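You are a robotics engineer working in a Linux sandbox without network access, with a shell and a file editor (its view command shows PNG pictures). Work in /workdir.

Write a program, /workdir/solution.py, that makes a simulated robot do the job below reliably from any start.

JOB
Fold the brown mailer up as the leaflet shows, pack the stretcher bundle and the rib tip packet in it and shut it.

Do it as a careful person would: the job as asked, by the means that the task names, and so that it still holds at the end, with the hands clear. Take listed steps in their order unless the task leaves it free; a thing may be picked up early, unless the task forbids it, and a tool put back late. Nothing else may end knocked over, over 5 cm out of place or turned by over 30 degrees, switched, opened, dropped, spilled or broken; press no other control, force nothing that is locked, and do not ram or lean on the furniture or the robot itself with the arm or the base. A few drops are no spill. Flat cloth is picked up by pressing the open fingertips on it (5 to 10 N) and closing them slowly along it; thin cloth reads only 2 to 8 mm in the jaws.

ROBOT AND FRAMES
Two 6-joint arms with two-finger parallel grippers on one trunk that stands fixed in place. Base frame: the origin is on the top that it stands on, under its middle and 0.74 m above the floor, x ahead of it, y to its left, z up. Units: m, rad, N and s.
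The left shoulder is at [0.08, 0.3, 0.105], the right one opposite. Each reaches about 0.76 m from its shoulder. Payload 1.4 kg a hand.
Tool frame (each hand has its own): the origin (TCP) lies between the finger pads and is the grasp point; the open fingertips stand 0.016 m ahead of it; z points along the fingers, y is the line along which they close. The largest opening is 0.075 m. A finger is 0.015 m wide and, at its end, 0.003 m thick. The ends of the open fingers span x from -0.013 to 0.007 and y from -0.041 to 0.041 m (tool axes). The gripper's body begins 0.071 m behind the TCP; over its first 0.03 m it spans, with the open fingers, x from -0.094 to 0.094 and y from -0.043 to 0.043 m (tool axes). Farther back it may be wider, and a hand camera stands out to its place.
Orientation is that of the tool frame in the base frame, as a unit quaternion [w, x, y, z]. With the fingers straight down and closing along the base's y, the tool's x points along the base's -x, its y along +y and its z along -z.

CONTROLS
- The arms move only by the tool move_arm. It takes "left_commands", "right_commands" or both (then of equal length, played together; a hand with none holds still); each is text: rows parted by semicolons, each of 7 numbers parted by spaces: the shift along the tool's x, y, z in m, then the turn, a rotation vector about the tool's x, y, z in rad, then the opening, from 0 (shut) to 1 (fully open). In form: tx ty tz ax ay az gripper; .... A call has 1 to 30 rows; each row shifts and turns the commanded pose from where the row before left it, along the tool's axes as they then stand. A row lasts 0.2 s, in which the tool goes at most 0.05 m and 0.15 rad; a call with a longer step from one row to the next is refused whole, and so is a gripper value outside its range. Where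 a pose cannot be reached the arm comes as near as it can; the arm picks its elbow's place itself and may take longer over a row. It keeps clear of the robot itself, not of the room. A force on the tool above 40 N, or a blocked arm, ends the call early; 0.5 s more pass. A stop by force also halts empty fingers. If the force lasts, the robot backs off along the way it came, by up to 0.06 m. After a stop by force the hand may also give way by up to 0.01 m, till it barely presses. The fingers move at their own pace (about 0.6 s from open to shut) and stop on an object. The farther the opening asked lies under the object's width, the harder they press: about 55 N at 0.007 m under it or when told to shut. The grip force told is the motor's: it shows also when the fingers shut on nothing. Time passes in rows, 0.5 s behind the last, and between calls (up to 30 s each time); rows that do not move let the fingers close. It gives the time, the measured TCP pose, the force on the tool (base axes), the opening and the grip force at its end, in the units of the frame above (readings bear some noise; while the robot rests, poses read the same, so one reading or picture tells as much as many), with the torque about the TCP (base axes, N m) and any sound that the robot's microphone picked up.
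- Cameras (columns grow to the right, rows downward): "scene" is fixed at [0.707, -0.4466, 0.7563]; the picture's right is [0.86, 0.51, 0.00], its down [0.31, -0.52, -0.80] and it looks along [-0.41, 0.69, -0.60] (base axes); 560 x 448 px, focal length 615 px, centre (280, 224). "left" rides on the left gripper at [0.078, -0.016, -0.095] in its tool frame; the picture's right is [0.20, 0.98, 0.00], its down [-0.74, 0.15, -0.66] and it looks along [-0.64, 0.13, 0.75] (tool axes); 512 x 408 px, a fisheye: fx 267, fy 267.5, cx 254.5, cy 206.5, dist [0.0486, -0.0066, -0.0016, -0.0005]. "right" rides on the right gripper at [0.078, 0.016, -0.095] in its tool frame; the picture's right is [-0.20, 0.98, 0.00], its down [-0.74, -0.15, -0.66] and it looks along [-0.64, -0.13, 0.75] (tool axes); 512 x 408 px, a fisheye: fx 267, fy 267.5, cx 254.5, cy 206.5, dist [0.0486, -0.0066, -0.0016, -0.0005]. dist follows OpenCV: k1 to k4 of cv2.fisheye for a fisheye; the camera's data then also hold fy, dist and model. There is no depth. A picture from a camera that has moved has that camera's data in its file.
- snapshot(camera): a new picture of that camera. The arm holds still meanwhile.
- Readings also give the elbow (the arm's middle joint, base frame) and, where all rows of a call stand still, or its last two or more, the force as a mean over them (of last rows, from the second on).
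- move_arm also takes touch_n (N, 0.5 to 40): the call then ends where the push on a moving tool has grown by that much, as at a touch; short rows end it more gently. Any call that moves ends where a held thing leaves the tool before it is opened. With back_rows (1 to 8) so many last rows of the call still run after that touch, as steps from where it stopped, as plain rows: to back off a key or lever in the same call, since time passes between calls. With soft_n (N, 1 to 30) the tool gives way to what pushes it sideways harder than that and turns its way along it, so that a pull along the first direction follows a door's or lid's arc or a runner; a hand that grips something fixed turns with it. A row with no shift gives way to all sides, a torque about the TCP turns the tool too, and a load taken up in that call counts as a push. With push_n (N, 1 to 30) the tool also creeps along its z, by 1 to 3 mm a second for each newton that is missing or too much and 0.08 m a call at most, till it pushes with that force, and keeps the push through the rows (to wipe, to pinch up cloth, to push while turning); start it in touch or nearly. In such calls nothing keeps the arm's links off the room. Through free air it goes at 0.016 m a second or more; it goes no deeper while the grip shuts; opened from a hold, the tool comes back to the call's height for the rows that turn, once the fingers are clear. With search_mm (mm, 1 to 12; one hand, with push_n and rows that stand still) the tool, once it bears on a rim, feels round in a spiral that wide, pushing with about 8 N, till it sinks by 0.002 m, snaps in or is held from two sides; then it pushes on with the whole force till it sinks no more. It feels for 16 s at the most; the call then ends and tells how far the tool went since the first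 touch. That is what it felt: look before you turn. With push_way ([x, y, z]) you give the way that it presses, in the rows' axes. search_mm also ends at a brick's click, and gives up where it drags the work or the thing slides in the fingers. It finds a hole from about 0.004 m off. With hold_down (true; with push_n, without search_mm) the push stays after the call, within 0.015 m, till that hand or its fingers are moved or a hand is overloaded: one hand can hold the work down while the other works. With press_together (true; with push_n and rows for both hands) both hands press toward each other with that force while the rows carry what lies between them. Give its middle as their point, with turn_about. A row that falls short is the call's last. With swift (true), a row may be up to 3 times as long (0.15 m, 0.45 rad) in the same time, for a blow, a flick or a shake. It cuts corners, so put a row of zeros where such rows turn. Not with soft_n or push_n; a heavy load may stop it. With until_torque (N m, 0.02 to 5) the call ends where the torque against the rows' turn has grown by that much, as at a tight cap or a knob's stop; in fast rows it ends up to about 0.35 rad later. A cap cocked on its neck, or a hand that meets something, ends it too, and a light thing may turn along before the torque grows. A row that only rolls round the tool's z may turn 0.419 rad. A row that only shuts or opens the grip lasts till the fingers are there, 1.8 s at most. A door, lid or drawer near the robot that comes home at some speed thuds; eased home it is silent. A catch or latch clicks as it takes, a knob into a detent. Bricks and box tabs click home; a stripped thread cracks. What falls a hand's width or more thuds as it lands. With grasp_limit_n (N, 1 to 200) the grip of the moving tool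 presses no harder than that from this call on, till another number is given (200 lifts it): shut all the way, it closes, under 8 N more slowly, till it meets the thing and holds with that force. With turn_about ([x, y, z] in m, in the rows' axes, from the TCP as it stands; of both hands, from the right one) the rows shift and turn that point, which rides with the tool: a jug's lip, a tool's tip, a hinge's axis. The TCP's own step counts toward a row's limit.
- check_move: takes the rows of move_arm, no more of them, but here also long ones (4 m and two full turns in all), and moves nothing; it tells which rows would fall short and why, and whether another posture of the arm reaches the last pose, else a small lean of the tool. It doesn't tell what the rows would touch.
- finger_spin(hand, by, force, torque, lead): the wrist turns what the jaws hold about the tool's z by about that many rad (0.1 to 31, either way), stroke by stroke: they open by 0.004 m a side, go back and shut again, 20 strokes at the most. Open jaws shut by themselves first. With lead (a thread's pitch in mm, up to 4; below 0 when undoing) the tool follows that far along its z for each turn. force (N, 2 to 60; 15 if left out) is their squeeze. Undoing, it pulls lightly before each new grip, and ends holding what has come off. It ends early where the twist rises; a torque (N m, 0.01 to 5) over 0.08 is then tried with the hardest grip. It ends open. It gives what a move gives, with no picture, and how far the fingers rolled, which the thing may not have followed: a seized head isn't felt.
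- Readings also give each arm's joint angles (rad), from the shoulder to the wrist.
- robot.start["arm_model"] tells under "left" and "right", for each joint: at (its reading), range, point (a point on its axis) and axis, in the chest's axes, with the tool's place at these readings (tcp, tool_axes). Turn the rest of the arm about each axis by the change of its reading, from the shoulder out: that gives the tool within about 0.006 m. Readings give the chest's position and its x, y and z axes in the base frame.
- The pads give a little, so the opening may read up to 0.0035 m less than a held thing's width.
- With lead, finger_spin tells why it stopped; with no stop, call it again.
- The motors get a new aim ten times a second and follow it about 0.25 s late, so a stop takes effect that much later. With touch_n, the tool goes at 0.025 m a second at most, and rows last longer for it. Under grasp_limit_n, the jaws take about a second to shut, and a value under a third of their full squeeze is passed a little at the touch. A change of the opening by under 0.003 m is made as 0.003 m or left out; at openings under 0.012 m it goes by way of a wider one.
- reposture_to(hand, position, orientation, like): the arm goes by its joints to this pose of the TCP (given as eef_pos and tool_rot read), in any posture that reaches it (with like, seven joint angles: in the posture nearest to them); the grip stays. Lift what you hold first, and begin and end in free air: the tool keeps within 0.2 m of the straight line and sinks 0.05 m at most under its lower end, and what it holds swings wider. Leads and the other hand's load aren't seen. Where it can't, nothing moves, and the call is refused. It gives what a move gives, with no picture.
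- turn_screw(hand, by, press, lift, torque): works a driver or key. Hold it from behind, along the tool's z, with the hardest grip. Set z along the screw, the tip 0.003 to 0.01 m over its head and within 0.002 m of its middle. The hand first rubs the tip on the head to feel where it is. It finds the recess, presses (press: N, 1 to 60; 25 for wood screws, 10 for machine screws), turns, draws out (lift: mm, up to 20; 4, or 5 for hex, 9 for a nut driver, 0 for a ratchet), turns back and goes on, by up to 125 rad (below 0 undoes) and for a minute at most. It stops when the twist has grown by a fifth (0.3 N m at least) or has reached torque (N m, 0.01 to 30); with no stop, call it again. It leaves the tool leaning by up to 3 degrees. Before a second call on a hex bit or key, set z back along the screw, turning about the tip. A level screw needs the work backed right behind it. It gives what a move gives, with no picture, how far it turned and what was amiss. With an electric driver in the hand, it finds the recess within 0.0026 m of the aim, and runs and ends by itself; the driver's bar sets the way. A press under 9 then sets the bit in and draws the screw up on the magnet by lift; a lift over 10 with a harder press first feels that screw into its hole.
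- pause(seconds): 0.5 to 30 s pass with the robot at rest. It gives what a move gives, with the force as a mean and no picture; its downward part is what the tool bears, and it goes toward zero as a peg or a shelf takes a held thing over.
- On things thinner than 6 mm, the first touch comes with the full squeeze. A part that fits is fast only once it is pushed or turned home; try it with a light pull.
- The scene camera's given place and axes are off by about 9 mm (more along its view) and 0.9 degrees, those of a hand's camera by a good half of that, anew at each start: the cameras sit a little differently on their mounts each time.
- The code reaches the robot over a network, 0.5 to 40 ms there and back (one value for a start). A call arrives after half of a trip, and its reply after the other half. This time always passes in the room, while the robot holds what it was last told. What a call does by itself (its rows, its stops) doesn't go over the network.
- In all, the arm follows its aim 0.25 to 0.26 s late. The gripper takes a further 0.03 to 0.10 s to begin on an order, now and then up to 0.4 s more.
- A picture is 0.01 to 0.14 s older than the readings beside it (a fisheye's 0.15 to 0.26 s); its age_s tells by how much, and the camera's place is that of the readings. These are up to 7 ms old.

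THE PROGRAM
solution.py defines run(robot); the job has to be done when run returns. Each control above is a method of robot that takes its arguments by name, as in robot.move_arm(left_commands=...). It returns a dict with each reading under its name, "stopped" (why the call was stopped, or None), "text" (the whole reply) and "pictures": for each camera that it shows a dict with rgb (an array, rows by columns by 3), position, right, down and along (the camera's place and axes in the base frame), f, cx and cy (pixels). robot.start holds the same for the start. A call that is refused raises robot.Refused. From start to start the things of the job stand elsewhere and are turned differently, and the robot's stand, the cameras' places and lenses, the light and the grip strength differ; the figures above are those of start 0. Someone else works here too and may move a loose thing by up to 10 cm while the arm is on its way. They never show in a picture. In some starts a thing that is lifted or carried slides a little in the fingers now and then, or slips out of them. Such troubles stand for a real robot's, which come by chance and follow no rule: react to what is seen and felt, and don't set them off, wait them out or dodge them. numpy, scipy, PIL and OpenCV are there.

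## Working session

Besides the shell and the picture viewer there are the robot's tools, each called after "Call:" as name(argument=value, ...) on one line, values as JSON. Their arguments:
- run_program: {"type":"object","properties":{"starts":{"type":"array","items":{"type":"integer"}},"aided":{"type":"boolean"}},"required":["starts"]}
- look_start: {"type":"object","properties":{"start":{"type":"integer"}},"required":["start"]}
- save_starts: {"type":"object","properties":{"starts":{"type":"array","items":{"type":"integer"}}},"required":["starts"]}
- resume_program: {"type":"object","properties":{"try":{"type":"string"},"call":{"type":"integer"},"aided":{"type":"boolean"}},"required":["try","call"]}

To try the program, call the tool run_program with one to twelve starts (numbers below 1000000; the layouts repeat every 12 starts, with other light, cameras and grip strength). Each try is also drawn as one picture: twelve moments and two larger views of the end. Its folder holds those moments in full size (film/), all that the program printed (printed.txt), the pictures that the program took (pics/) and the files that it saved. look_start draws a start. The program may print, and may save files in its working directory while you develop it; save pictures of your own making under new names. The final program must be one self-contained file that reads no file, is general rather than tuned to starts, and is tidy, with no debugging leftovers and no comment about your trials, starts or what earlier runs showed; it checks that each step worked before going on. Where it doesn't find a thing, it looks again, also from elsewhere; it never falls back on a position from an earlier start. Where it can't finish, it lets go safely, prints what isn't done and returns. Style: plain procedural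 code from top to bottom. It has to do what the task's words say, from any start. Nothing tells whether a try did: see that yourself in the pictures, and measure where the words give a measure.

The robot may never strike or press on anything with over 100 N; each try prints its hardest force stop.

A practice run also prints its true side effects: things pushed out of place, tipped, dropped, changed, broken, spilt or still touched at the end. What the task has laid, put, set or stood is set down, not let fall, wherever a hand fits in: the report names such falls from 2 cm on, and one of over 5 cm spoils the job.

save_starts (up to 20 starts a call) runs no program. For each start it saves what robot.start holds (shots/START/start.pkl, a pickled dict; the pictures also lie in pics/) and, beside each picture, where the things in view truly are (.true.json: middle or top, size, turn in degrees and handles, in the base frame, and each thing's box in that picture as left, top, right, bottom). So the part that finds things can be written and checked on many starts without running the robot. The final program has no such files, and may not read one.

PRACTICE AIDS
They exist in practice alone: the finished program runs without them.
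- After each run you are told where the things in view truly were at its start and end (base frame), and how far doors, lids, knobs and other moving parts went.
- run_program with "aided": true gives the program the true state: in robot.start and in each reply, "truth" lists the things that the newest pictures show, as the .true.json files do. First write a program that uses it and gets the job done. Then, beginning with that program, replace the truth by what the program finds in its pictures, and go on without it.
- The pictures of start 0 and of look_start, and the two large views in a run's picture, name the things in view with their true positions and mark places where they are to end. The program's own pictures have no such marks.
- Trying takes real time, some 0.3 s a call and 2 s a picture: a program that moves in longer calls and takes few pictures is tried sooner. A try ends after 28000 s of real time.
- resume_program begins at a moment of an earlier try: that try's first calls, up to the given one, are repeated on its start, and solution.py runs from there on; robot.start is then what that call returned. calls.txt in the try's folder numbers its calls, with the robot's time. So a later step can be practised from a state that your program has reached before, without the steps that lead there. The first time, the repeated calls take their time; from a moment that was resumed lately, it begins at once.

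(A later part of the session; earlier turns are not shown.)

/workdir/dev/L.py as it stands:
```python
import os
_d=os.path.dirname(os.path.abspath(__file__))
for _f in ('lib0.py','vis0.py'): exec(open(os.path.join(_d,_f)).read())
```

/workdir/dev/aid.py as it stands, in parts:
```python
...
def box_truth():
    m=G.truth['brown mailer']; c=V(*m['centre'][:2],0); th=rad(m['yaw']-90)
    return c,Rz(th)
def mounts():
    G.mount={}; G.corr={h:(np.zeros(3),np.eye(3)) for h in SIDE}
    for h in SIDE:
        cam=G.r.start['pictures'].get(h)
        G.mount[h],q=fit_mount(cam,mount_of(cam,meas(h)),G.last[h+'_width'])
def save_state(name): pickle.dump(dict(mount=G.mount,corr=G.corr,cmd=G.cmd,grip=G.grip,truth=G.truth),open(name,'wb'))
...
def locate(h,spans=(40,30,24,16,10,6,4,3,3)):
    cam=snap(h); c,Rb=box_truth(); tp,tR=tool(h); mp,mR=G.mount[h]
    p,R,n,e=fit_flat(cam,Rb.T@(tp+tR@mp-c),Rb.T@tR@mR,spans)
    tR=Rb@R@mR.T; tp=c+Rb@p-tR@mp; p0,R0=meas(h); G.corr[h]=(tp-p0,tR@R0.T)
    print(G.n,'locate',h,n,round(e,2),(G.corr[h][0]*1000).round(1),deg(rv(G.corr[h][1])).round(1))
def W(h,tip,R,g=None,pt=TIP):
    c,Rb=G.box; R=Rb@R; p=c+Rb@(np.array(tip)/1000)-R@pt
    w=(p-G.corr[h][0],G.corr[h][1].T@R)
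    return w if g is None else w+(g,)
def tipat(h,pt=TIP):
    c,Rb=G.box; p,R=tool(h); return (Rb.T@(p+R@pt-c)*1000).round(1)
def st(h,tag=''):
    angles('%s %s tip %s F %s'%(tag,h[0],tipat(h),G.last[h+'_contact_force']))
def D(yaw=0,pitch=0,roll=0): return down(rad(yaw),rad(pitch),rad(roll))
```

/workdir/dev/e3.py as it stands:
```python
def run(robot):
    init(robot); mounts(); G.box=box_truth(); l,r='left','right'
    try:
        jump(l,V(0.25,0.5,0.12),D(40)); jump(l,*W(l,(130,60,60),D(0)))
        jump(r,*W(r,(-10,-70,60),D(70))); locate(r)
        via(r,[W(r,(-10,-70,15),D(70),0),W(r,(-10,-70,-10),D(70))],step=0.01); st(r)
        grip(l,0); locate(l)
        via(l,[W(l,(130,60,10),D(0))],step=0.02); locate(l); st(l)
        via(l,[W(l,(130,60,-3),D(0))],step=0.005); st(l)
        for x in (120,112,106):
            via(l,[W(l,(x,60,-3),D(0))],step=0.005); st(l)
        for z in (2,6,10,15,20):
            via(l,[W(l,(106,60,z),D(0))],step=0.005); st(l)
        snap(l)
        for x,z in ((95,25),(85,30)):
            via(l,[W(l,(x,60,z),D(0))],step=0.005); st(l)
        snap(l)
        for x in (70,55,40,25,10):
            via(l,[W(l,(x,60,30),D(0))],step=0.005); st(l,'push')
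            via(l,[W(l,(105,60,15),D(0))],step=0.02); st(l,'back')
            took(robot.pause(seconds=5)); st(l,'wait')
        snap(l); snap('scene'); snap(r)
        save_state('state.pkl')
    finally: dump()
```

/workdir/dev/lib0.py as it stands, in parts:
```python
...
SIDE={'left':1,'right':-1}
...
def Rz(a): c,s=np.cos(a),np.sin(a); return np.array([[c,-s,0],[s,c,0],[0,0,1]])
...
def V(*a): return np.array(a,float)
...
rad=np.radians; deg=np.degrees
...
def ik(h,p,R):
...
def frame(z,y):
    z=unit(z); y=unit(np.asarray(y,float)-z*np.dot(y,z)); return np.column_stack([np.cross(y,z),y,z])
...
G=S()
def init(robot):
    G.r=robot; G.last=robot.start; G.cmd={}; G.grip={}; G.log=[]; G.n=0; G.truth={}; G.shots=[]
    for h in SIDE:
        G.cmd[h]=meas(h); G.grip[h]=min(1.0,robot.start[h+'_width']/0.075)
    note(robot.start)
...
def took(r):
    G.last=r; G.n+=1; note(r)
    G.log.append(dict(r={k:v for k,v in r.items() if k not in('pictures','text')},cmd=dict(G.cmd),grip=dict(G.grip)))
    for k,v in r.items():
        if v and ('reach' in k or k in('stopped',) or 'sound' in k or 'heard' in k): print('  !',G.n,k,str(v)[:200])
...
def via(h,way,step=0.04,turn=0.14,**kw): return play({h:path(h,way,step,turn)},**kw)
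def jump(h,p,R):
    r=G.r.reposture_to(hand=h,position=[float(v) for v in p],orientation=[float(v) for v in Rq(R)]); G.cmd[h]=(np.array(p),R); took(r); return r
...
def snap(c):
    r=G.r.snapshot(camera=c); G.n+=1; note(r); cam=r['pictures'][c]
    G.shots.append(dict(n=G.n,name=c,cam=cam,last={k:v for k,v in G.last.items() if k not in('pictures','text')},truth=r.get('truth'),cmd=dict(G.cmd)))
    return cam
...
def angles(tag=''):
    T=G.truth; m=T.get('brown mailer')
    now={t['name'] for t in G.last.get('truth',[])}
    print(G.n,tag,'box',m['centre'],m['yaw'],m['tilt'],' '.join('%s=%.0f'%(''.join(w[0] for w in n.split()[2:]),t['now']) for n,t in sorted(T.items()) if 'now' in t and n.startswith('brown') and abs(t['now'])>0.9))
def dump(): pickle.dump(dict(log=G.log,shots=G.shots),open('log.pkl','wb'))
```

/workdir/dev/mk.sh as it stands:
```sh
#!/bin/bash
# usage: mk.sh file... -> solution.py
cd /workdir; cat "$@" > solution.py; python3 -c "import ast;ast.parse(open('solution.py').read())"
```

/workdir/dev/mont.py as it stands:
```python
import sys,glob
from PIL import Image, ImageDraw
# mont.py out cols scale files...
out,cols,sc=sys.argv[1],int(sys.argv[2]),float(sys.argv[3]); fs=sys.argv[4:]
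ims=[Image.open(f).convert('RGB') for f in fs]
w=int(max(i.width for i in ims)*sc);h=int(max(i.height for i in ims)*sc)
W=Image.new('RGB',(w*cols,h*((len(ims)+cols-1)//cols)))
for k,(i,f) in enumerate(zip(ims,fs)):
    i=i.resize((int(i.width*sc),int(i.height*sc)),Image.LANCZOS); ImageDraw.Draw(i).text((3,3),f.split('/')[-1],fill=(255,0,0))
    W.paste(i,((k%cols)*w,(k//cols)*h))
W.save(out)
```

```bash
cd /workdir; sed -i 's/D(70)/D(80,30)/g' dev/e3.py; dev/mk.sh dev/lib0.py dev/vis0.py dev/aid.py dev/e3.py; cd dev; python3 -c "
from L import *
exec(open('aid.py').read())
G.box=(V(0.236,0.198,0),Rz(rad(-13))); G.corr={h:(np.zeros(3),np.eye(3)) for h in SIDE}
for h,t,R in [('right',(-10,-70,60),D(70)),('right',(-10,-70,60),D(80,30)),('right',(-10,-70,-10),D(80,30)),('left',(130,60,60),D(0)),('left',(10,60,30),D(0))]: print(ik(h,*W(h,t,R)))
"
```

```text
(array([1.21287985, 1.16109574, 0.24017101, 1.74032591, 1.57079633,
       0.21804218]), np.float64(-0.2435876698364856))
(array([1.243525  , 0.40105251, 1.58086788, 0.6372643 , 1.60784803,
       0.06424902]), np.float64(0.8987356954791119))
(array([1.243525  , 0.47974267, 1.75645942, 0.3829826 , 1.60784803,
       0.06424902]), np.float64(1.1530173952146348))
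(array([ 2.26340654e-01,  3.98198166e-01,  1.54415282e+00,  1.19924167e+00,
        1.57079633e+00, -5.52148458e-04]), np.float64(0.3367583338895288))
(array([ 2.26078179e-01, -2.09647975e-02,  2.16992785e+00,  9.92629599e-01,
        1.57079633e+00, -8.14624012e-04]), np.float64(0.5433704005183988))
```

Call:
run_program(starts=[8], aided=true)

```text
start 8: the program ran to its end; ended at 69 s after 40 calls; force stops 0; side effects: spares box is still touched; picture: runs/007_start8/film.png
truly, at the start (base frame, m): brown mailer middle [0.236, 0.198, 0.002], turned 77.0 degrees; stretcher bundle middle [0.196, 0.577, 0.018], turned 160.0 degrees; brown mailer inside top [0.232, 0.199, 0.003], turned 77.0 degrees; rib tip packet middle [0.329, 0.523, 0.019], turned 71.0 degrees; goods board middle [0.238, 0.56, 0.005], turned 68.0 degrees; white tray middle [-0.145, 0.665, 0.015], turned 90.0 degrees; brown mailer right lid wing middle [0.097, 0.347, 0.002], turned to 0.0 degrees (shut 90.0, open 0.0); brown mailer right inner wall middle [0.283, 0.395, 0.002], turned to 0.0 degrees (shut 90.0, open 0.0); brown mailer right back ear middle [0.182, 0.336, 0.002], turned to 0.0 degrees (shut 90.0, open 0.0); brown mailer right wall top middle [0.275, 0.361, 0.002], turned to 0.0 degrees (shut 90.0, open 0.0); short shaft middle [0.035, 1.025, 0.097], turned 90.0 degrees; brown mailer right outer wall middle [0.267, 0.327, 0.002], turned to -0.0 degrees (shut 90.0, open 0.0); brown mailer left inner wall middle [0.19, 0.002, 0.002], turned to 0.0 degrees (shut 90.0, open 0.0); buffer spring middle [0.1, 1.025, 0.022], turned 90.0 degrees; red rosette middle [0.165, 1.025, 0.021], turned 90.0 degrees; brown mailer left front ear middle [0.29, 0.061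, 0.002], turned to -0.0 degrees (shut 90.0, open 0.0)
truly, at the end (base frame, m): brown mailer middle [0.233, 0.204, 0.002], turned 79.0 degrees; stretcher bundle middle [0.196, 0.577, 0.018], turned 160.0 degrees; brown mailer inside top [0.229, 0.205, 0.003], turned 79.0 degrees; rib tip packet middle [0.329, 0.523, 0.019], turned 71.0 degrees; brown mailer left outer wall middle [0.208, 0.074, 0.002], turned to 0.0 degrees (shut 90.0, open 0.0); brown mailer front wall middle [0.317, 0.188, 0.002], turned to 0.8 degrees (shut 90.0, open 0.0); brown mailer right front ear middle [0.338, 0.307, 0.002], turned to -0.0 degrees (shut 90.0, open 0.0); brown mailer left back ear middle [0.127, 0.101, 0.002], turned to 0.0 degrees (shut 90.0, open 0.0); brown mailer left wall top middle [0.201, 0.04, 0.002], turned to -0.0 degrees (shut 90.0, open 0.0); brown mailer back wall middle [0.149, 0.22, 0.002], turned to 0.0 degrees (shut 90.0, open 0.0); brown mailer left front ear middle [0.293, 0.069, 0.002], turned to -0.0 degrees (shut 90.0, open 0.0); brown mailer left inner wall middle [0.195, 0.006, 0.002], turned to -0.0 degrees (shut 90.0, open 0.0); brown mailer right outer wall middle [0.258, 0.334, 0.002], turned to -0.0 degrees (shut 90.0, open 0.0); brown mailer left lid wing middle [0.045, 0.125, 0.002], turned to 0.0 degrees (shut 90.0, open 0.0); brown mailer right wall top middle [0.264, 0.368, 0.002], turned to -0.0 degrees (shut 90.0, open 0.0); brown mailer lid middle [0.066, 0.236, 0.002], turned to -0.0 degrees (shut 90.0, open 0.0)
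truly, parts that move: brown mailer right lid wing turns from 90 (shut) to 0 (open) degrees: 0 at the start, 0 to 0 on the way, 0 at the end; brown mailer right inner wall turns from 90 (shut) to 0 (open) degrees: 0 at the start, 0 to 0 on the way, -0 at the end; brown mailer right back ear turns from 90 (shut) to 0 (open) degrees: 0 at the start, 0 to 0 on the way, 0 at the end; brown mailer right wall top turns from 90 (shut) to 0 (open) degrees: 0 at the start, 0 to 0 on the way, -0 at the end; brown mailer right outer wall turns from 90 (shut) to 0 (open) degrees: -0 at the start, -0 to -0 on the way, -0 at the end; brown mailer left inner wall turns from 90 (shut) to 0 (open) degrees: 0 at the start, 0 to 0 on the way, -0 at the end; brown mailer left front ear turns from 90 (shut) to 0 (open) degrees: -0 at the start, -0 to -0 on the way, -0 at the end; brown mailer right front ear turns from 90 (shut) to 0 (open) degrees: -0 at the start, -0 to -0 on the way, -0 at the end
 0.3 -4.9  3. ]
5  r tip [ -9.6 -65.5   3.8] F [-0.4, 0.4, 7.1] box [0.237, 0.201, 0.002] 77.0 0 
7 locate left 118 0.32 [-2.   1.  -0.2] [-0.1  3.   1.9]
9 locate left 80 0.28 [-3.1  4.2 -0.2] [0.1 2.5 2.5]
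9  l tip [130.2  63.4  14.5] F [-0.3, -0.4, 1.5] box [0.237, 0.201, 0.002] 77.0 0 
10  l tip [129.   61.8   1.9] F [-1.7, 1.4, 1.0] box [0.237, 0.201, 0.002] 77.0 0 
11  l tip [128.5  61.7   1. ] F [5.4, -0.2, 4.1] box [0.237, 0.201, 0.002] 77.0 0 
12  l tip [127.3  61.5   1.5] F [5.8, -0.8, 3.2] box [0.237, 0.201, 0.002] 77.0 0 
13  l tip [127.   61.1   1.9] F [5.0, -1.4, 3.7] box [0.237, 0.201, 0.002] 77.0 0 
14  l tip [116.8  61.3   2.5] F [3.4, 0.5, 0.4] box [0.237, 0.201, 0.002] 77.0 0 
15  l tip [116.6  61.3   2.9] F [3.6, 0.7, -1.9] box [0.237, 0.201, 0.002] 77.0 0 
16  l tip [111.7  62.1   5.5] F [2.6, -0.6, -2.3] box [0.234, 0.203, 0.002] 78.0 0 
17  l tip [102.7  62.3   9.3] F [-0.3, 0.1, -1.8] box [0.233, 0.203, 0.002] 79.0 0 
18  l tip [103.   62.6  14.2] F [0.3, -0.1, -3.1] box [0.233, 0.203, 0.002] 79.0 0 
20  l tip [97.7 63.1 22.9] F [6.0, -1.6, 0.0] box [0.233, 0.203, 0.002] 79.0 0 
21  l tip [88.5 62.4 28.6] F [3.1, 0.1, 0.0] box [0.233, 0.204, 0.002] 79.0 0 
23 push l tip [69.8 62.3 28.7] F [4.7, -0.9, 0.0] box [0.233, 0.204, 0.002] 79.0 0 
24 back l tip [101.   62.8  17.8] F [-6.7, 1.8, -0.8] box [0.233, 0.204, 0.002] 79.0 0 
25 wait l tip [101.6  62.4  17.9] F [-3.7, 0.6, -1.2] box [0.233, 0.204, 0.002] 79.0 0 
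26 push l tip [57.9 61.5 29.5] F [4.2, -1.4, -0.2] box [0.233, 0.204, 0.002] 79.0 0 
27 back l tip [101.3  61.9  15.3] F [-5.2, 1.3, -0.7] box [0.233, 0.204, 0.002] 79.0 0 
28 wait l tip [101.9  61.6  15.5] F [-2.6, 1.0, 0.7] box [0.233, 0.204, 0.002] 79.0 0 
29 push l tip [40.9 62.4 29.3] F [0.8, -0.4, -1.1] box [0.233, 0.204, 0.002] 79.0 0 
30 back l tip [101.7  62.3  16.6] F [-5.7, 1.9, -1.2] box [0.233, 0.204, 0.002] 79.0 0 
31 wait l tip [102.1  61.7  16.2] F [-3.2, 0.1, -0.2] box [0.233, 0.204, 0.002] 79.0 0 
32 push l tip [27.5 61.4 30.8] F [2.6, -0.2, 0.1] box [0.233, 0.204, 0.002] 79.0 0 
33 back l tip [103.9  61.2  17.7] F [-4.4, 2.1, -1.0] box [0.233, 0.204, 0.002] 79.0 0 
34 wait l tip [104.5  61.1  17.8] F [-3.4, 1.3, -0.9] box [0.233, 0.204, 0.002] 79.0 0 
35 push l tip [12.  61.3 29.2] F [2.9, -0.7, 1.1] box [0.233, 0.204, 0.002] 79.0 0 
36 back l tip [103.3  61.   14.6] F [-5.3, 1.0, -1.2] box [0.233, 0.204, 0.002] 79.0 0 
37 wait l tip [103.8  60.8  14.7] F [-2.9, 0.5, -1.1] box [0.233, 0.204, 0.002] 79.0 0
```

```bash
cd /workdir
cat >> dev/aid.py <<'EOF'
def SC(az,el,up):
    z=V(np.cos(rad(az))*np.cos(rad(el)),np.sin(rad(az))*np.cos(rad(el)),-np.sin(rad(el)))
    return frame(z,V(0,0,up))
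def LOW(up,g=1.0): return V(0.001,-up*(0.0375*g+0.001),0.016)
EOF
cat > dev/e4.py <<'EOF'
def run(robot):
    init(robot); mounts(); G.box=box_truth(); l,r='left','right'
    try:
        jump(l,V(0.25,0.5,0.12),D(40)); jump(l,*W(l,(20,60,60),D(0)))
        locate(l)
        via(l,[W(l,(20,60,15),D(0),0),W(l,(20,60,-17),D(0))],step=0.01); st(l)
        up=1; R=SC(90,25,up); pt=LOW(up)
        jump(r,*W(r,(85,-175,50),R,pt=pt)); locate(r)
        via(r,[W(r,(85,-158,12),R,pt=pt)],step=0.02); locate(r,(16,10,6,4,3)); print(tipat(r,pt))
        for y,z in ((-158,4),(-158,-2),(-158,-6),(-150,-6),(-144,-6),(-138,-6),(-130,-6),(-120,-6),(-110,-4),(-100,-2)):
            via(r,[W(r,(85,y,z),R,pt=pt)],step=0.003); angles('%s %s'%(tipat(r,pt),G.last['right_contact_force']))
            if y in(-144,-130,-100): snap(r)
        for z in (10,20,30,40,0):
            via(r,[W(r,(85,-100,z),R,pt=pt)],step=0.005); angles('%s %s'%(tipat(r,pt),G.last['right_contact_force']))
        snap('scene'); snap(r); snap(l)
        save_state('state.pkl')
    finally: dump()
EOF
dev/mk.sh dev/lib0.py dev/vis0.py dev/aid.py dev/e4.py; cd dev; python3 -c "
from L import *
exec(open('aid.py').read())
G.box=(V(0.236,0.198,0),Rz(rad(-13))); G.corr={h:(np.zeros(3),np.eye(3)) for h in SIDE}
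for up in (1,-1):
  for t in [(85,-175,50),(85,-158,0),(85,-100,0)]: print(up,ik('right',*W('right',t,SC(90,25,up),pt=LOW(up))),SC(90,25,up)[:,0])
"
```

```text
1 (array([ 0.58774078,  0.01843693,  2.51655495, -0.3941765 ,  0.89969418,
        1.19149511]), np.float64(0.5374450525598111)) [-1.000000e+00  6.123234e-17  0.000000e+00]
1 (array([ 0.6281498 ,  0.25189674,  2.5415468 , -0.66913048,  0.93389541,
        1.21861569]), np.float64(0.5124532038710954)) [-1.000000e+00  6.123234e-17  0.000000e+00]
1 (array([ 0.74211604,  0.38266648,  2.35389545, -0.65096055,  1.03203159,
        1.2883184 ]), np.float64(0.7001045545418383)) [-1.000000e+00  6.123234e-17  0.000000e+00]
-1 (array([ 0.88414951, -0.18834554,  2.72945288, -0.4905251 ,  1.15692823,
       -1.77707607]), np.float64(0.28192393280118644)) [ 1.000000e+00 -6.123234e-17  0.000000e+00]
-1 (array([ 0.91565   ,  0.12376956,  2.75739108, -0.83668817,  1.18491702,
       -1.76138369]), np.float64(0.29660892313142684)) [ 1.000000e+00 -6.123234e-17  0.000000e+00]
-1 (array([ 0.99787561,  0.28092873,  2.54186642, -0.7918064 ,  1.25835064,
       -1.72200146]), np.float64(0.33699854234590276)) [ 1.000000e+00 -6.123234e-17  0.000000e+00]
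```

Call:
run_program(starts=[8], aided=true)

```text
start 8: the program ran to its end; ended at 26 s after 29 calls; force stops 0; side effects: spares box is still touched; spares box left front ear is still touched; picture: runs/008_start8/film.png
truly, at the start (base frame, m): brown mailer middle [0.236, 0.198, 0.002], turned 77.0 degrees; stretcher bundle middle [0.196, 0.577, 0.018], turned 160.0 degrees; brown mailer inside top [0.232, 0.199, 0.003], turned 77.0 degrees; rib tip packet middle [0.329, 0.523, 0.019], turned 71.0 degrees; goods board middle [0.238, 0.56, 0.005], turned 68.0 degrees; white tray middle [-0.145, 0.665, 0.015], turned 90.0 degrees; brown mailer right lid wing middle [0.097, 0.347, 0.002], turned to 0.0 degrees (shut 90.0, open 0.0); brown mailer right inner wall middle [0.283, 0.395, 0.002], turned to 0.0 degrees (shut 90.0, open 0.0); brown mailer right back ear middle [0.182, 0.336, 0.002], turned to 0.0 degrees (shut 90.0, open 0.0); brown mailer right wall top middle [0.275, 0.361, 0.002], turned to 0.0 degrees (shut 90.0, open 0.0); short shaft middle [0.035, 1.025, 0.097], turned 90.0 degrees; brown mailer right outer wall middle [0.267, 0.327, 0.002], turned to -0.0 degrees (shut 90.0, open 0.0); brown mailer left inner wall middle [0.19, 0.002, 0.002], turned to 0.0 degrees (shut 90.0, open 0.0); buffer spring middle [0.1, 1.025, 0.022], turned 90.0 degrees; red rosette middle [0.165, 1.025, 0.021], turned 90.0 degrees; brown mailer left front ear middle [0.29, 0.061, 0.002], turned to -0.0 degrees (shut 90.0, open 0.0)
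truly, at the end (base frame, m): brown mailer middle [0.24, 0.226, 0.002], turned 81.0 degrees; stretcher bundle middle [0.196, 0.577, 0.018], turned 160.0 degrees; brown mailer inside top [0.236, 0.227, 0.003], turned 81.0 degrees; rib tip packet middle [0.329, 0.523, 0.019], turned 71.0 degrees; brown mailer left front ear middle [0.305, 0.093, 0.002], turned to 0.0 degrees (shut 90.0, open 0.0); brown mailer front wall middle [0.324, 0.213, 0.002], turned to 0.0 degrees (shut 90.0, open 0.0); brown mailer right outer wall middle [0.26, 0.357, 0.002], turned to 0.0 degrees (shut 90.0, open 0.0); brown mailer right front ear middle [0.342, 0.333, 0.002], turned to 0.1 degrees (shut 90.0, open 0.0); brown mailer left outer wall middle [0.22, 0.095, 0.002], turned to 0.3 degrees (shut 90.0, open 0.0); brown mailer left wall top middle [0.215, 0.061, 0.002], turned to 0.1 degrees (shut 90.0, open 0.0); brown mailer left inner wall middle [0.209, 0.027, 0.002], turned to 0.0 degrees (shut 90.0, open 0.0); brown mailer right wall top middle [0.266, 0.391, 0.002], turned to -0.0 degrees (shut 90.0, open 0.0); brown mailer back wall middle [0.155, 0.239, 0.002], turned to -0.0 degrees (shut 90.0, open 0.0); brown mailer right back ear middle [0.175, 0.359, 0.002], turned to 0.1 degrees (shut 90.0, open 0.0); brown mailer right inner wall middle [0.271, 0.425, 0.002], turned to -0.0 degrees (shut 90.0, open 0.0); brown mailer lid middle [0.073, 0.252, 0.002], turned to 0.0 degrees (shut 90.0, open 0.0)
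truly, parts that move: brown mailer right lid wing turns from 90 (shut) to 0 (open) degrees: 0 at the start, 0 to 0 on the way, 0 at the end; brown mailer right inner wall turns from 90 (shut) to 0 (open) degrees: 0 at the start, 0 to 0 on the way, -0 at the end; brown mailer right back ear turns from 90 (shut) to 0 (open) degrees: 0 at the start, 0 to 0.1 on the way, 0.1 at the end; brown mailer right wall top turns from 90 (shut) to 0 (open) degrees: 0 at the start, 0 to 0 on the way, -0 at the end; brown mailer right outer wall turns from 90 (shut) to 0 (open) degrees: -0 at the start, -0 to 0.1 on the way, 0 at the end; brown mailer left inner wall turns from 90 (shut) to 0 (open) degrees: 0 at the start, 0 to 0 on the way, 0 at the end; brown mailer left front ear turns from 90 (shut) to 0 (open) degrees: -0 at the start, -0 to 4.1 on the way, 0 at the end; brown mailer right front ear turns from 90 (shut) to 0 (open) degrees: -0 at the start, -0 to 0.1 on the way, 0.1 at the end
3 locate left 151 0.36 [-1.7  1.5 -0.4] [-0.5  2.8  2.6]
4  l tip [21.8 58.2  1.9] F [1.0, -0.3, 20.2] box [0.236, 0.198, 0.002] 77.0 0 
6 locate right 99 0.26 [5.  4.2 2.9] [-1.6 -3.  -0.5]
8 locate right 106 0.17 [-2.4  6.4  4.3] [-1.1 -5.8 -0.2]
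[  83.  -157.3   17.1]
9 [  81.7 -160.     5. ] [-3.1, -1.2, 2.1] box [0.236, 0.198, 0.002] 77.0 0 
10 [  81.8 -158.4    4.8] [-1.6, -3.3, 4.1] box [0.236, 0.198, 0.002] 77.0 0 
11 [  82.3 -156.2    4.5] [-3.4, -4.4, 5.3] box [0.236, 0.198, 0.002] 77.0 0 
12 [  84.7 -150.5    4.3] [-3.3, -5.3, 4.7] box [0.236, 0.198, 0.002] 77.0 0 
13 [  85.3 -148.6    4.2] [-3.2, -9.6, 6.0] box [0.236, 0.198, 0.002] 77.0 0 
15 [  85.6 -146.6    4.3] [-5.4, -14.4, 8.4] box [0.237, 0.2, 0.002] 77.0 0 
16 [  87.6 -140.7    4.2] [-4.8, -16.4, 9.6] box [0.238, 0.204, 0.002] 78.0 0 
18 [  89.4 -132.2    4.1] [-4.8, -17.5, 9.8] box [0.238, 0.211, 0.002] 79.0 0 
19 [  91.5 -123.9    4.2] [-4.5, -18.4, 9.4] box [0.239, 0.218, 0.002] 80.0 0 
20 [  93.7 -114.     4.6] [-4.5, -18.4, 8.8] box [0.24, 0.226, 0.002] 81.0 0 
22 [  93.5 -113.7    5.3] [-1.2, -14.4, 4.0] box [0.24, 0.226, 0.002] 81.0 0 
23 [  93.6 -113.4    6. ] [1.2, -8.7, -1.9] box [0.24, 0.226, 0.002] 81.0 0 
24 [  93.6 -113.5    9.7] [1.4, -5.2, -3.1] box [0.24, 0.226, 0.002] 81.0 0 lfe=4
25 [  86.1 -105.4   26.5] [0.2, -0.2, -1.9] box [0.24, 0.226, 0.002] 81.0 0 
26 [ 90.4 -97.4   7.2] [-0.5, -0.8, 3.3] box [0.24, 0.226, 0.002] 81.0 0
```

```bash
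cd /workdir; python3 dev/mont.py pics/m.png 3 1 $(ls runs/008_start8/pics/*.png | grep -v 000_ | tail -6)
```

```text
(no output)
```

View /workdir/pics/m.png

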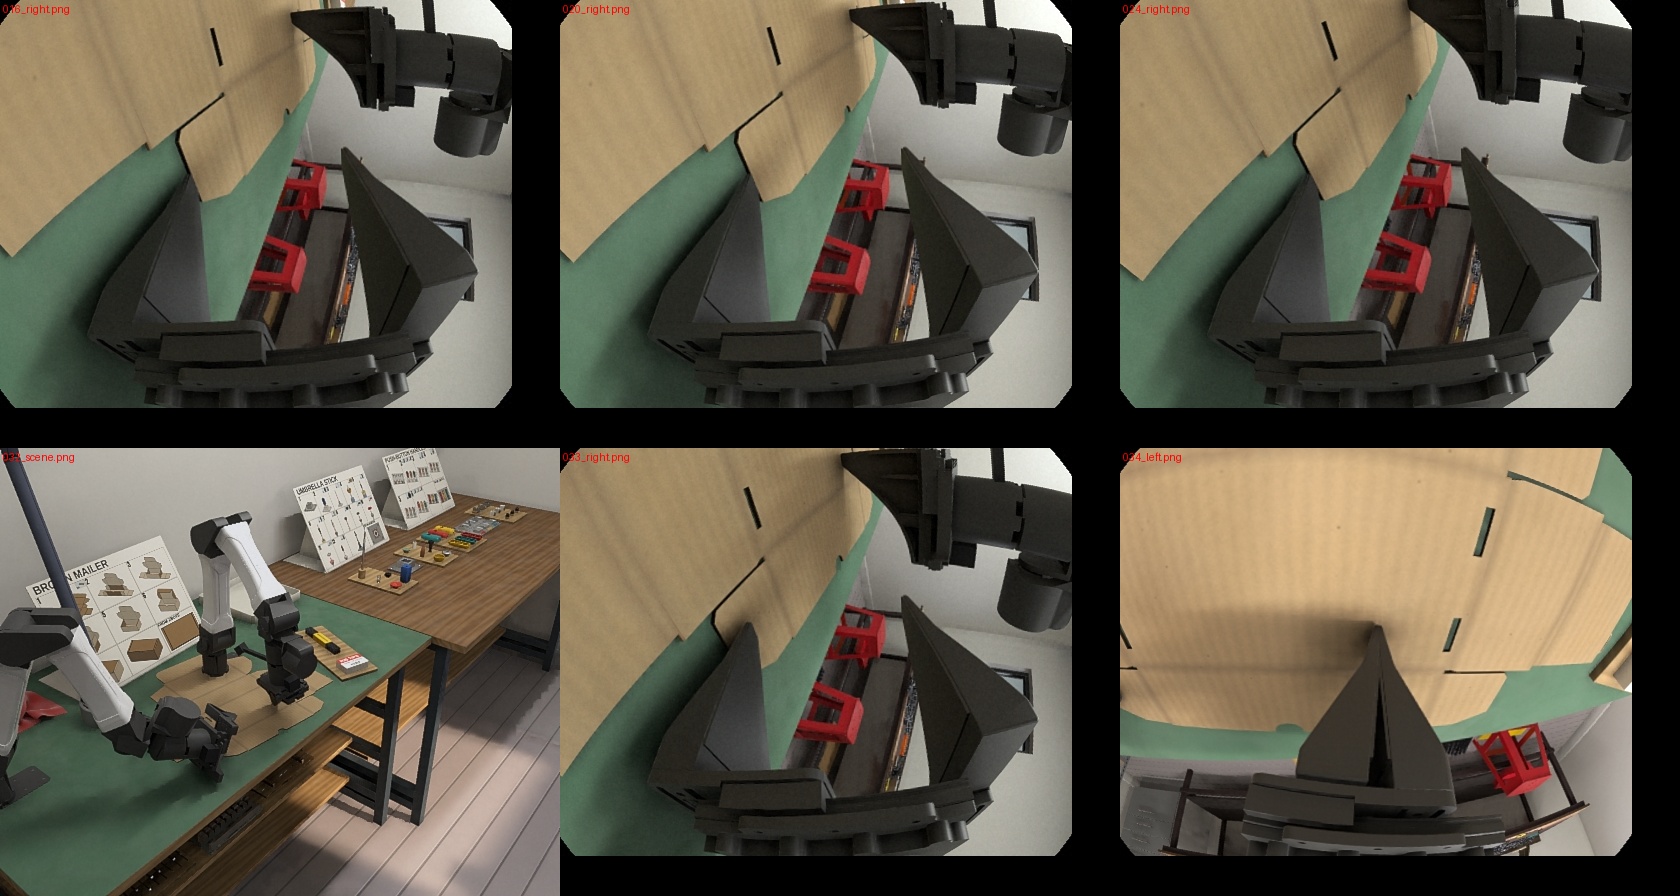

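```bash
cd /workdir
cat > dev/e5.py <<'EOF'
def run(robot):
    init(robot); mounts(); G.box=box_truth(); l,r='left','right'
    try:
        R=D(-40)
        jump(l,*W(l,(-40,10,60),R)); locate(l)
        via(l,[W(l,(-40,10,15),R,0),W(l,(-40,10,-10),R)],step=0.01); st(l)
        via(l,[W(l,(55,-70,-10),R)],step=0.008); st(l)
        via(l,[W(l,(50,-65,60),R)],step=0.01); st(l)
        G.box=box_truth()
        jump(l,*W(l,(140,70,60),D(0,-5))); locate(l)
        R=D(70,20); jump(r,*W(r,(-20,-70,60),R)); locate(r)
        via(r,[W(r,(-20,-70,15),R,0),W(r,(-20,-70,-20),R)],step=0.01); st(r)
        G.box=box_truth(); R=D(0,-18)
        via(l,[W(l,(140,70,20),D(0,-10)),W(l,(135,70,-30),R)],step=0.01); st(l)
        for x,z in ((108,-30),(102,-30),(102,-20),(100,-10),(98,0),(94,10)):
            via(l,[W(l,(x,70,z),R)],step=0.005); st(l)
        snap(l)
        R=D(0,-5)
        for x in (90,70,55,40,25,10):
            via(l,[W(l,(x,70,25),R)],step=0.005); st(l,'push')
            via(l,[W(l,(105,70,12),R)],step=0.02); st(l,'back')
            took(robot.pause(seconds=5)); st(l,'wait')
        snap(l); snap('scene'); snap(r)
        save_state('state.pkl')
    finally: dump()
EOF
dev/mk.sh dev/lib0.py dev/vis0.py dev/aid.py dev/e5.py
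```

```text
(no output)
```

Call:
run_program(starts=[5], aided=true)

```text
start 5: the program ran to its end; ended at 82 s after 39 calls; force stops 0; side effects: spares box is still touched; picture: runs/009_start5/film.png
truly, at the start (base frame, m): brown mailer middle [0.166, 0.118, 0.002], turned 87.0 degrees; stretcher bundle middle [0.071, 0.634, 0.018], turned 77.0 degrees; brown mailer inside top [0.162, 0.118, 0.003], turned 87.0 degrees; rib tip packet middle [0.034, 0.496, 0.019], turned -12.0 degrees; brown mailer right front ear middle [0.258, 0.234, 0.002], turned to -0.0 degrees (shut 90.0, open 0.0); brown mailer right inner wall middle [0.178, 0.319, 0.002], turned to 0.0 degrees (shut 90.0, open 0.0); brown mailer right wall top middle [0.176, 0.285, 0.002], turned to 0.0 degrees (shut 90.0, open 0.0); brown mailer right outer wall middle [0.174, 0.25, 0.002], turned to -0.0 degrees (shut 90.0, open 0.0); brown mailer front wall middle [0.251, 0.113, 0.002], turned to 0.0 degrees (shut 90.0, open 0.0); brown mailer right back ear middle [0.09, 0.244, 0.002], turned to 0.0 degrees (shut 90.0, open 0.0); brown mailer left inner wall middle [0.154, -0.084, 0.002], turned to 0.0 degrees (shut 90.0, open 0.0); brown mailer left front ear middle [0.243, -0.008, 0.002], turned to -0.0 degrees (shut 90.0, open 0.0); brown mailer left wall top middle [0.156, -0.049, 0.002], turned to 0.0 degrees (shut 90.0, open 0.0); brown mailer back wall middle [0.081, 0.123, 0.002], turned to -0.0 degrees (shut 90.0, open 0.0); brown mailer left outer wall middle [0.158, -0.015, 0.002], turned to -0.0 degrees (shut 90.0, open 0.0); brown mailer right lid wing middle [0.004, 0.24, 0.002], turned to 0.0 degrees (shut 90.0, open 0.0)
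truly, at the end (base frame, m): brown mailer middle [0.208, 0.077, 0.002], turned 88.0 degrees; stretcher bundle middle [0.071, 0.634, 0.018], turned 77.0 degrees; brown mailer inside top [0.204, 0.077, 0.003], turned 88.0 degrees; brown mailer left outer wall middle [0.204, -0.056, 0.002], turned to 0.1 degrees (shut 90.0, open 0.0); brown mailer right front ear middle [0.296, 0.195, 0.002], turned to -0.0 degrees (shut 90.0, open 0.0); brown mailer front wall middle [0.293, 0.074, 0.002], turned to 0.5 degrees (shut 90.0, open 0.0); brown mailer left back ear middle [0.12, -0.042, 0.002], turned to 0.1 degrees (shut 90.0, open 0.0); brown mailer left wall top middle [0.203, -0.091, 0.002], turned to -0.0 degrees (shut 90.0, open 0.0); brown mailer back wall middle [0.122, 0.079, 0.002], turned to 0.0 degrees (shut 90.0, open 0.0); brown mailer left front ear middle [0.288, -0.047, 0.002], turned to -0.0 degrees (shut 90.0, open 0.0); brown mailer left inner wall middle [0.202, -0.125, 0.002], turned to -0.0 degrees (shut 90.0, open 0.0); brown mailer right outer wall middle [0.212, 0.209, 0.002], turned to -0.0 degrees (shut 90.0, open 0.0); brown mailer left lid wing middle [0.035, -0.031, 0.002], turned to 0.0 degrees (shut 90.0, open 0.0); brown mailer right wall top middle [0.213, 0.244, 0.002], turned to 0.0 degrees (shut 90.0, open 0.0); brown mailer lid middle [0.039, 0.082, 0.002], turned to -0.0 degrees (shut 90.0, open 0.0); brown mailer right inner wall middle [0.214, 0.278, 0.002], turned to 0.0 degrees (shut 90.0, open 0.0)
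truly, parts that move: brown mailer right front ear turns from 90 (shut) to 0 (open) degrees: -0 at the start, -0 to -0 on the way, -0 at the end; brown mailer right inner wall turns from 90 (shut) to 0 (open) degrees: 0 at the start, 0 to 0 on the way, 0 at the end; brown mailer right wall top turns from 90 (shut) to 0 (open) degrees: 0 at the start, 0 to 0 on the way, 0 at the end; brown mailer right outer wall turns from 90 (shut) to 0 (open) degrees: -0 at the start, -0 to 0.1 on the way, -0 at the end; brown mailer front wall turns from 90 (shut) to 0 (open) degrees: 0 at the start, 0 to 8.5 on the way, 0.5 at the end; brown mailer right back ear turns from 90 (shut) to 0 (open) degrees: 0 at the start, 0 to 0 on the way, 0 at the end; brown mailer left inner wall turns from 90 (shut) to 0 (open) degrees: 0 at the start, 0 to 0 on the way, -0 at the end; brown mailer left front ear turns from 90 (shut) to 0 (open) degrees: -0 at the start, -0 to -0 on the way, -0 at the end
.5] F [-4.1, 4.9, 6.2] box [0.209, 0.075, 0.002] 86.0 0 
5  l tip [ 46.7 -65.8  53.3] F [-0.1, 1.0, -2.3] box [0.211, 0.073, 0.002] 86.0 0 
7 locate left 41 0.27 [-2.6  2.7 -2.5] [ 1.8  0.6 -4.7]
9 locate right 108 0.38 [  3.2  -9.2 -10.4] [-1.8  2.2  2.3]
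10  r tip [-20.2 -67.6   3.2] F [-0.4, -1.8, 16.2] box [0.211, 0.073, 0.002] 86.0 0 
11  l tip [134.3  69.8 -26.7] F [-8.5, 3.3, 1.3] box [0.211, 0.073, 0.002] 86.0 0 
12  l tip [107.4  75.2 -33.9] F [4.3, -1.0, -1.2] box [0.211, 0.073, 0.002] 86.0 0 
13  l tip [103.   73.9 -33.8] F [4.8, -1.7, -1.0] box [0.211, 0.073, 0.002] 86.0 0 
14  l tip [104.6  73.3 -28.3] F [2.9, 0.7, -2.1] box [0.211, 0.073, 0.002] 86.0 0 fw=2
15  l tip [105.4  73.  -21.5] F [1.2, 0.2, -3.4] box [0.211, 0.073, 0.002] 86.0 0 fw=4
16  l tip [106.7  72.5 -13.6] F [0.8, 2.3, -4.0] box [0.211, 0.073, 0.002] 86.0 0 fw=7
17  l tip [107.2  72.9  -4.1] F [3.9, 2.0, -4.3] box [0.21, 0.074, 0.002] 87.0 0 fw=8
19 push l tip [91.7 70.8 23.5] F [5.0, -1.7, -0.1] box [0.207, 0.076, 0.002] 88.0 0 
20 back l tip [100.3  69.1  14.9] F [-3.5, 1.0, -0.5] box [0.208, 0.076, 0.002] 88.0 0 
21 wait l tip [100.7  69.1  15. ] F [-3.7, 1.3, -0.7] box [0.208, 0.076, 0.002] 88.0 0 
22 push l tip [70.8 69.8 23.4] F [6.5, -1.4, -0.6] box [0.208, 0.076, 0.002] 88.0 0 
23 back l tip [100.4  67.3  13.4] F [-5.6, 1.5, -0.5] box [0.208, 0.076, 0.002] 88.0 0 
24 wait l tip [100.7  67.1  13.2] F [-4.1, 1.7, -0.5] box [0.208, 0.076, 0.002] 88.0 0 
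25 push l tip [55.9 69.2 23.8] F [5.0, -2.3, 0.4] box [0.208, 0.076, 0.002] 88.0 0 
26 back l tip [105.1  67.2  13.7] F [-5.1, 2.0, -0.5] box [0.208, 0.076, 0.002] 88.0 0 
27 wait l tip [105.6  67.2  13.7] F [-3.6, 2.5, -1.0] box [0.208, 0.076, 0.002] 88.0 0 
28 push l tip [40.1 69.1 22.1] F [4.2, -0.8, 0.8] box [0.208, 0.076, 0.002] 88.0 0 
29 back l tip [103.   66.8  12.1] F [-5.7, 1.7, -1.5] box [0.208, 0.076, 0.002] 88.0 0 
30 wait l tip [103.5  66.9  12.1] F [-2.7, 1.9, -0.2] box [0.208, 0.076, 0.002] 88.0 0 
31 push l tip [26.  69.8 22.6] F [4.6, -0.9, 0.1] box [0.208, 0.076, 0.002] 88.0 0 
32 back l tip [103.9  67.9  13.7] F [-4.2, 1.5, -0.8] box [0.208, 0.076, 0.002] 88.0 0 
33 wait l tip [104.4  67.8  13.5] F [-4.1, 1.1, -0.7] box [0.208, 0.077, 0.002] 88.0 0 
34 push l tip [12.  70.1 23.7] F [4.8, -2.6, 0.2] box [0.208, 0.077, 0.002] 88.0 0 
35 back l tip [103.9  67.3  13.2] F [-4.7, 1.9, 0.0] box [0.208, 0.077, 0.002] 88.0 0 
36 wait l tip [104.4  67.4  13.2] F [-2.5, 1.1, 0.1] box [0.208, 0.077, 0.002] 88.0 0
```

```bash
cd /workdir
cat > dev/e6.py <<'EOF'
def run(robot):
    init(robot); mounts(); G.box=box_truth(); l,r='left','right'
    try:
        R=D(-40)
        jump(l,*W(l,(-40,10,60),R)); locate(l)
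        via(l,[W(l,(-40,10,15),R,0),W(l,(-40,10,-10),R)],step=0.01); st(l)
        via(l,[W(l,(88,-30,-10),R)],step=0.008); st(l)
        via(l,[W(l,(78,-25,60),R)],step=0.01); st(l)
        G.box=box_truth(); R=D(-30)
        via(l,[W(l,(-20,50,60),R)]); locate(l)
        via(l,[W(l,(-20,50,15),R,0),W(l,(-20,50,-20),R)],step=0.01); st(l)
        G.box=box_truth(); R=SC(90,25,1); pt=LOW(1)
        jump(r,*W(r,(100,-175,50),R,pt=pt)); locate(r)
        def mv(x,y,z,tag=''):
            via(r,[W(r,(x,y,z),R,pt=pt)],step=0.005); angles('%s %s %s'%(tag,tipat(r,pt),G.last['right_contact_force']))
        mv(100,-165,-25); mv(100,-75,-25); snap(r)
        for a in (0,10,20,30,45):
            mv(54+46*np.cos(rad(a)),-75,46*np.sin(rad(a)),a)
        snap(r); mv(100,-75,-10,'back')
        for x in (80,65,50,35,20,5):
            mv(x,-75,32,'push'); mv(100,-75,5,'back')
            took(robot.pause(seconds=10)); angles('wait')
        snap(l); snap('scene'); snap(r)
        save_state('state.pkl')
    finally: dump()
EOF
dev/mk.sh dev/lib0.py dev/vis0.py dev/aid.py dev/e6.py
```

```text
(no output)
```

Call:
run_program(starts=[5], aided=true)

```text
start 5: the program ran to its end; ended at 132 s after 41 calls; force stops 0; side effects: spares box is still touched; spares box front is still touched; spares box left front ear is still touched; picture: runs/010_start5/film.png
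truly, at the start (base frame, m): brown mailer middle [0.166, 0.118, 0.002], turned 87.0 degrees; stretcher bundle middle [0.071, 0.634, 0.018], turned 77.0 degrees; brown mailer inside top [0.162, 0.118, 0.003], turned 87.0 degrees; rib tip packet middle [0.034, 0.496, 0.019], turned -12.0 degrees; brown mailer right front ear middle [0.258, 0.234, 0.002], turned to -0.0 degrees (shut 90.0, open 0.0); brown mailer right inner wall middle [0.178, 0.319, 0.002], turned to 0.0 degrees (shut 90.0, open 0.0); brown mailer right wall top middle [0.176, 0.285, 0.002], turned to 0.0 degrees (shut 90.0, open 0.0); brown mailer right outer wall middle [0.174, 0.25, 0.002], turned to -0.0 degrees (shut 90.0, open 0.0); brown mailer front wall middle [0.251, 0.113, 0.002], turned to 0.0 degrees (shut 90.0, open 0.0); brown mailer right back ear middle [0.09, 0.244, 0.002], turned to 0.0 degrees (shut 90.0, open 0.0); brown mailer left inner wall middle [0.154, -0.084, 0.002], turned to 0.0 degrees (shut 90.0, open 0.0); brown mailer left front ear middle [0.243, -0.008, 0.002], turned to -0.0 degrees (shut 90.0, open 0.0); brown mailer left wall top middle [0.156, -0.049, 0.002], turned to 0.0 degrees (shut 90.0, open 0.0); brown mailer back wall middle [0.081, 0.123, 0.002], turned to -0.0 degrees (shut 90.0, open 0.0); brown mailer left outer wall middle [0.158, -0.015, 0.002], turned to -0.0 degrees (shut 90.0, open 0.0); brown mailer right lid wing middle [0.004, 0.24, 0.002], turned to 0.0 degrees (shut 90.0, open 0.0)
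truly, at the end (base frame, m): brown mailer middle [0.225, 0.101, 0.003], turned 75.0 degrees; stretcher bundle middle [0.071, 0.634, 0.018], turned 77.0 degrees; brown mailer inside top [0.221, 0.102, 0.004], turned 75.0 degrees; rib tip packet middle [0.034, 0.496, 0.019], turned -12.0 degrees; brown mailer left front ear middle [0.273, -0.036, 0.018], turned to 15.0 degrees (shut 90.0, open 0.0); brown mailer front wall middle [0.307, 0.08, 0.01], turned to 14.1 degrees (shut 90.0, open 0.0); brown mailer right outer wall middle [0.259, 0.229, 0.002], turned to 1.1 degrees (shut 90.0, open 0.0); brown mailer back wall middle [0.142, 0.123, 0.003], turned to 0.0 degrees (shut 90.0, open 0.0); brown mailer right back ear middle [0.175, 0.24, 0.002], turned to 1.3 degrees (shut 90.0, open 0.0); brown mailer right wall top middle [0.268, 0.263, 0.002], turned to -0.0 degrees (shut 90.0, open 0.0); brown mailer left outer wall middle [0.191, -0.027, 0.004], turned to -0.1 degrees (shut 90.0, open 0.0); brown mailer right front ear middle [0.337, 0.197, 0.009], turned to -0.0 degrees (shut 90.0, open 0.0); brown mailer left wall top middle [0.182, -0.06, 0.005], turned to 0.0 degrees (shut 90.0, open 0.0); brown mailer right inner wall middle [0.277, 0.296, 0.002], turned to -0.0 degrees (shut 90.0, open 0.0); brown mailer lid middle [0.061, 0.145, 0.003], turned to -0.1 degrees (shut 90.0, open 0.0); brown mailer left inner wall middle [0.173, -0.093, 0.005], turned to 0.0 degrees (shut 90.0, open 0.0)
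truly, parts that move: brown mailer right front ear turns from 90 (shut) to 0 (open) degrees: -0 at the start, -0 to -0 on the way, -0 at the end; brown mailer right inner wall turns from 90 (shut) to 0 (open) degrees: 0 at the start, 0 to 0 on the way, -0 at the end; brown mailer right wall top turns from 90 (shut) to 0 (open) degrees: 0 at the start, 0 to 0 on the way, -0 at the end; brown mailer right outer wall turns from 90 (shut) to 0 (open) degrees: -0 at the start, -0 to 1.2 on the way, 1.1 at the end; brown mailer front wall turns from 90 (shut) to 0 (open) degrees: 0 at the start, 0 to 14.4 on the way, 14.1 at the end; brown mailer right back ear turns from 90 (shut) to 0 (open) degrees: 0 at the start, 0 to 1.3 on the way, 1.3 at the end; brown mailer left inner wall turns from 90 (shut) to 0 (open) degrees: 0 at the start, 0 to 0 on the way, 0 at the end; brown mailer left front ear turns from 90 (shut) to 0 (open) degrees: -0 at the start, -0 to 25.1 on the way, 15 at the end
0 
5  l tip [ 75.1 -24.9  54.5] F [-0.2, 0.6, -2.8] box [0.245, 0.088, 0.002] 86.0 0 
7 locate left 137 0.54 [ 2.7  4.  -2.8] [ 2.8  0.3 -3.6]
8  l tip [-20.9  47.6   1.6] F [1.2, -3.1, 19.5] box [0.245, 0.088, 0.002] 86.0 0 
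10 locate right 24 0.25 [ 0.8 -4.3  1.5] [-0.9 -0.4  2.2]
11  [ 103.  -164.9  -19.6] [-1.6, -1.6, 2.4] box [0.245, 0.088, 0.002] 86.0 0 
12  [ 96.7 -78.7 -25.1] [-2.4, -2.5, 1.8] box [0.245, 0.088, 0.002] 86.0 0 
14 0 [ 95.1 -78.5  -9.9] [-1.0, -0.7, -4.5] box [0.245, 0.088, 0.002] 86.0 0 lfe=11
15 10 [ 94.6 -78.9  -2.5] [0.0, -0.6, -3.5] box [0.245, 0.088, 0.002] 86.0 0 fw=1 lfe=18
16 20 [ 94.3 -79.7   2. ] [1.8, 0.0, -5.4] box [0.245, 0.088, 0.002] 86.0 0 fw=3 lfe=22
17 30 [ 94.1 -80.6   4.7] [6.4, 2.5, -7.9] box [0.245, 0.088, 0.002] 86.0 0 fw=7 lfe=23
18 45 [ 92.9 -81.6   8.8] [7.6, 1.5, -9.3] box [0.244, 0.088, 0.003] 86.0 1 fw=9 lfe=24
20 back [ 95.6 -76.2 -12.1] [-3.4, -1.7, 2.6] box [0.244, 0.088, 0.002] 86.0 0 fw=1 lfe=10
21 push [ 85.9 -81.9   8.6] [4.6, 1.1, -6.8] box [0.241, 0.087, 0.003] 84.0 1 fw=9 lfe=24 row=1
22 back [ 93.5 -78.4  -2.6] [-5.7, -2.0, 1.6] box [0.242, 0.087, 0.002] 84.0 0 fw=2 lfe=22
23 wait box [0.242, 0.087, 0.002] 84.0 0 fw=2 lfe=23
24 push [ 78.8 -86.4   8.8] [6.0, -1.7, -6.9] box [0.235, 0.085, 0.003] 81.0 1 fw=10 lfe=24
25 back [ 90.  -78.5  -4.2] [-4.0, -1.6, 0.0] box [0.238, 0.086, 0.002] 82.0 0 fw=3 lfe=23
26 wait box [0.238, 0.086, 0.002] 82.0 0 fw=3 lfe=23
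27 push [ 73.8 -86.7   9. ] [8.9, -0.8, -7.4] box [0.231, 0.084, 0.003] 79.0 1 fw=11 lfe=25
28 back [ 89.  -78.6  -4.8] [-7.4, -1.2, 0.4] box [0.234, 0.086, 0.002] 80.0 0 fw=4 lfe=22
29 wait box [0.234, 0.086, 0.002] 81.0 0 fw=4 lfe=23
30 push [ 73.5 -85.5  10.6] [8.7, -1.8, -6.6] box [0.228, 0.085, 0.002] 77.0 0 fw=13 lfe=25
31 back [ 90.  -78.5  -4.6] [-4.9, -1.5, -0.8] box [0.232, 0.086, 0.002] 79.0 0 fw=4 lfe=22
32 wait box [0.232, 0.086, 0.002] 79.0 0 fw=4 lfe=22
33 push [ 58.4 -86.1  14.3] [7.6, -2.4, -6.0] box [0.221, 0.089, 0.004] 73.0 1 fw=14 lfe=23 rbe=1 rlw=1 row=1
34 back [ 73.  -78.1   5.4] [-10.4, -6.2, 2.7] box [0.229, 0.093, 0.003] 78.0 1 fw=14 lfe=17 rbe=1 rlw=1 row=1
35 wait box [0.23, 0.094, 0.002] 78.0 1 fw=14 lfe=17 rbe=1 rlw=1 row=1
36 push [ 37.6 -84.7  14.2] [7.8, -3.9, -3.5] box [0.214, 0.099, 0.003] 69.0 1 fw=14 lfe=23 rbe=1 rlw=1 row=1
37 back [ 58.2 -78.6   6.1] [-9.1, -3.0, 1.6] box [0.224, 0.101, 0.003] 75.0 1 fw=14 lfe=15 rbe=1 rlw=1 row=1
38 wait box [0.225, 0.101, 0.003] 75.0 1 fw=14 lfe=15 rbe=1 rlw=1 row=1
```

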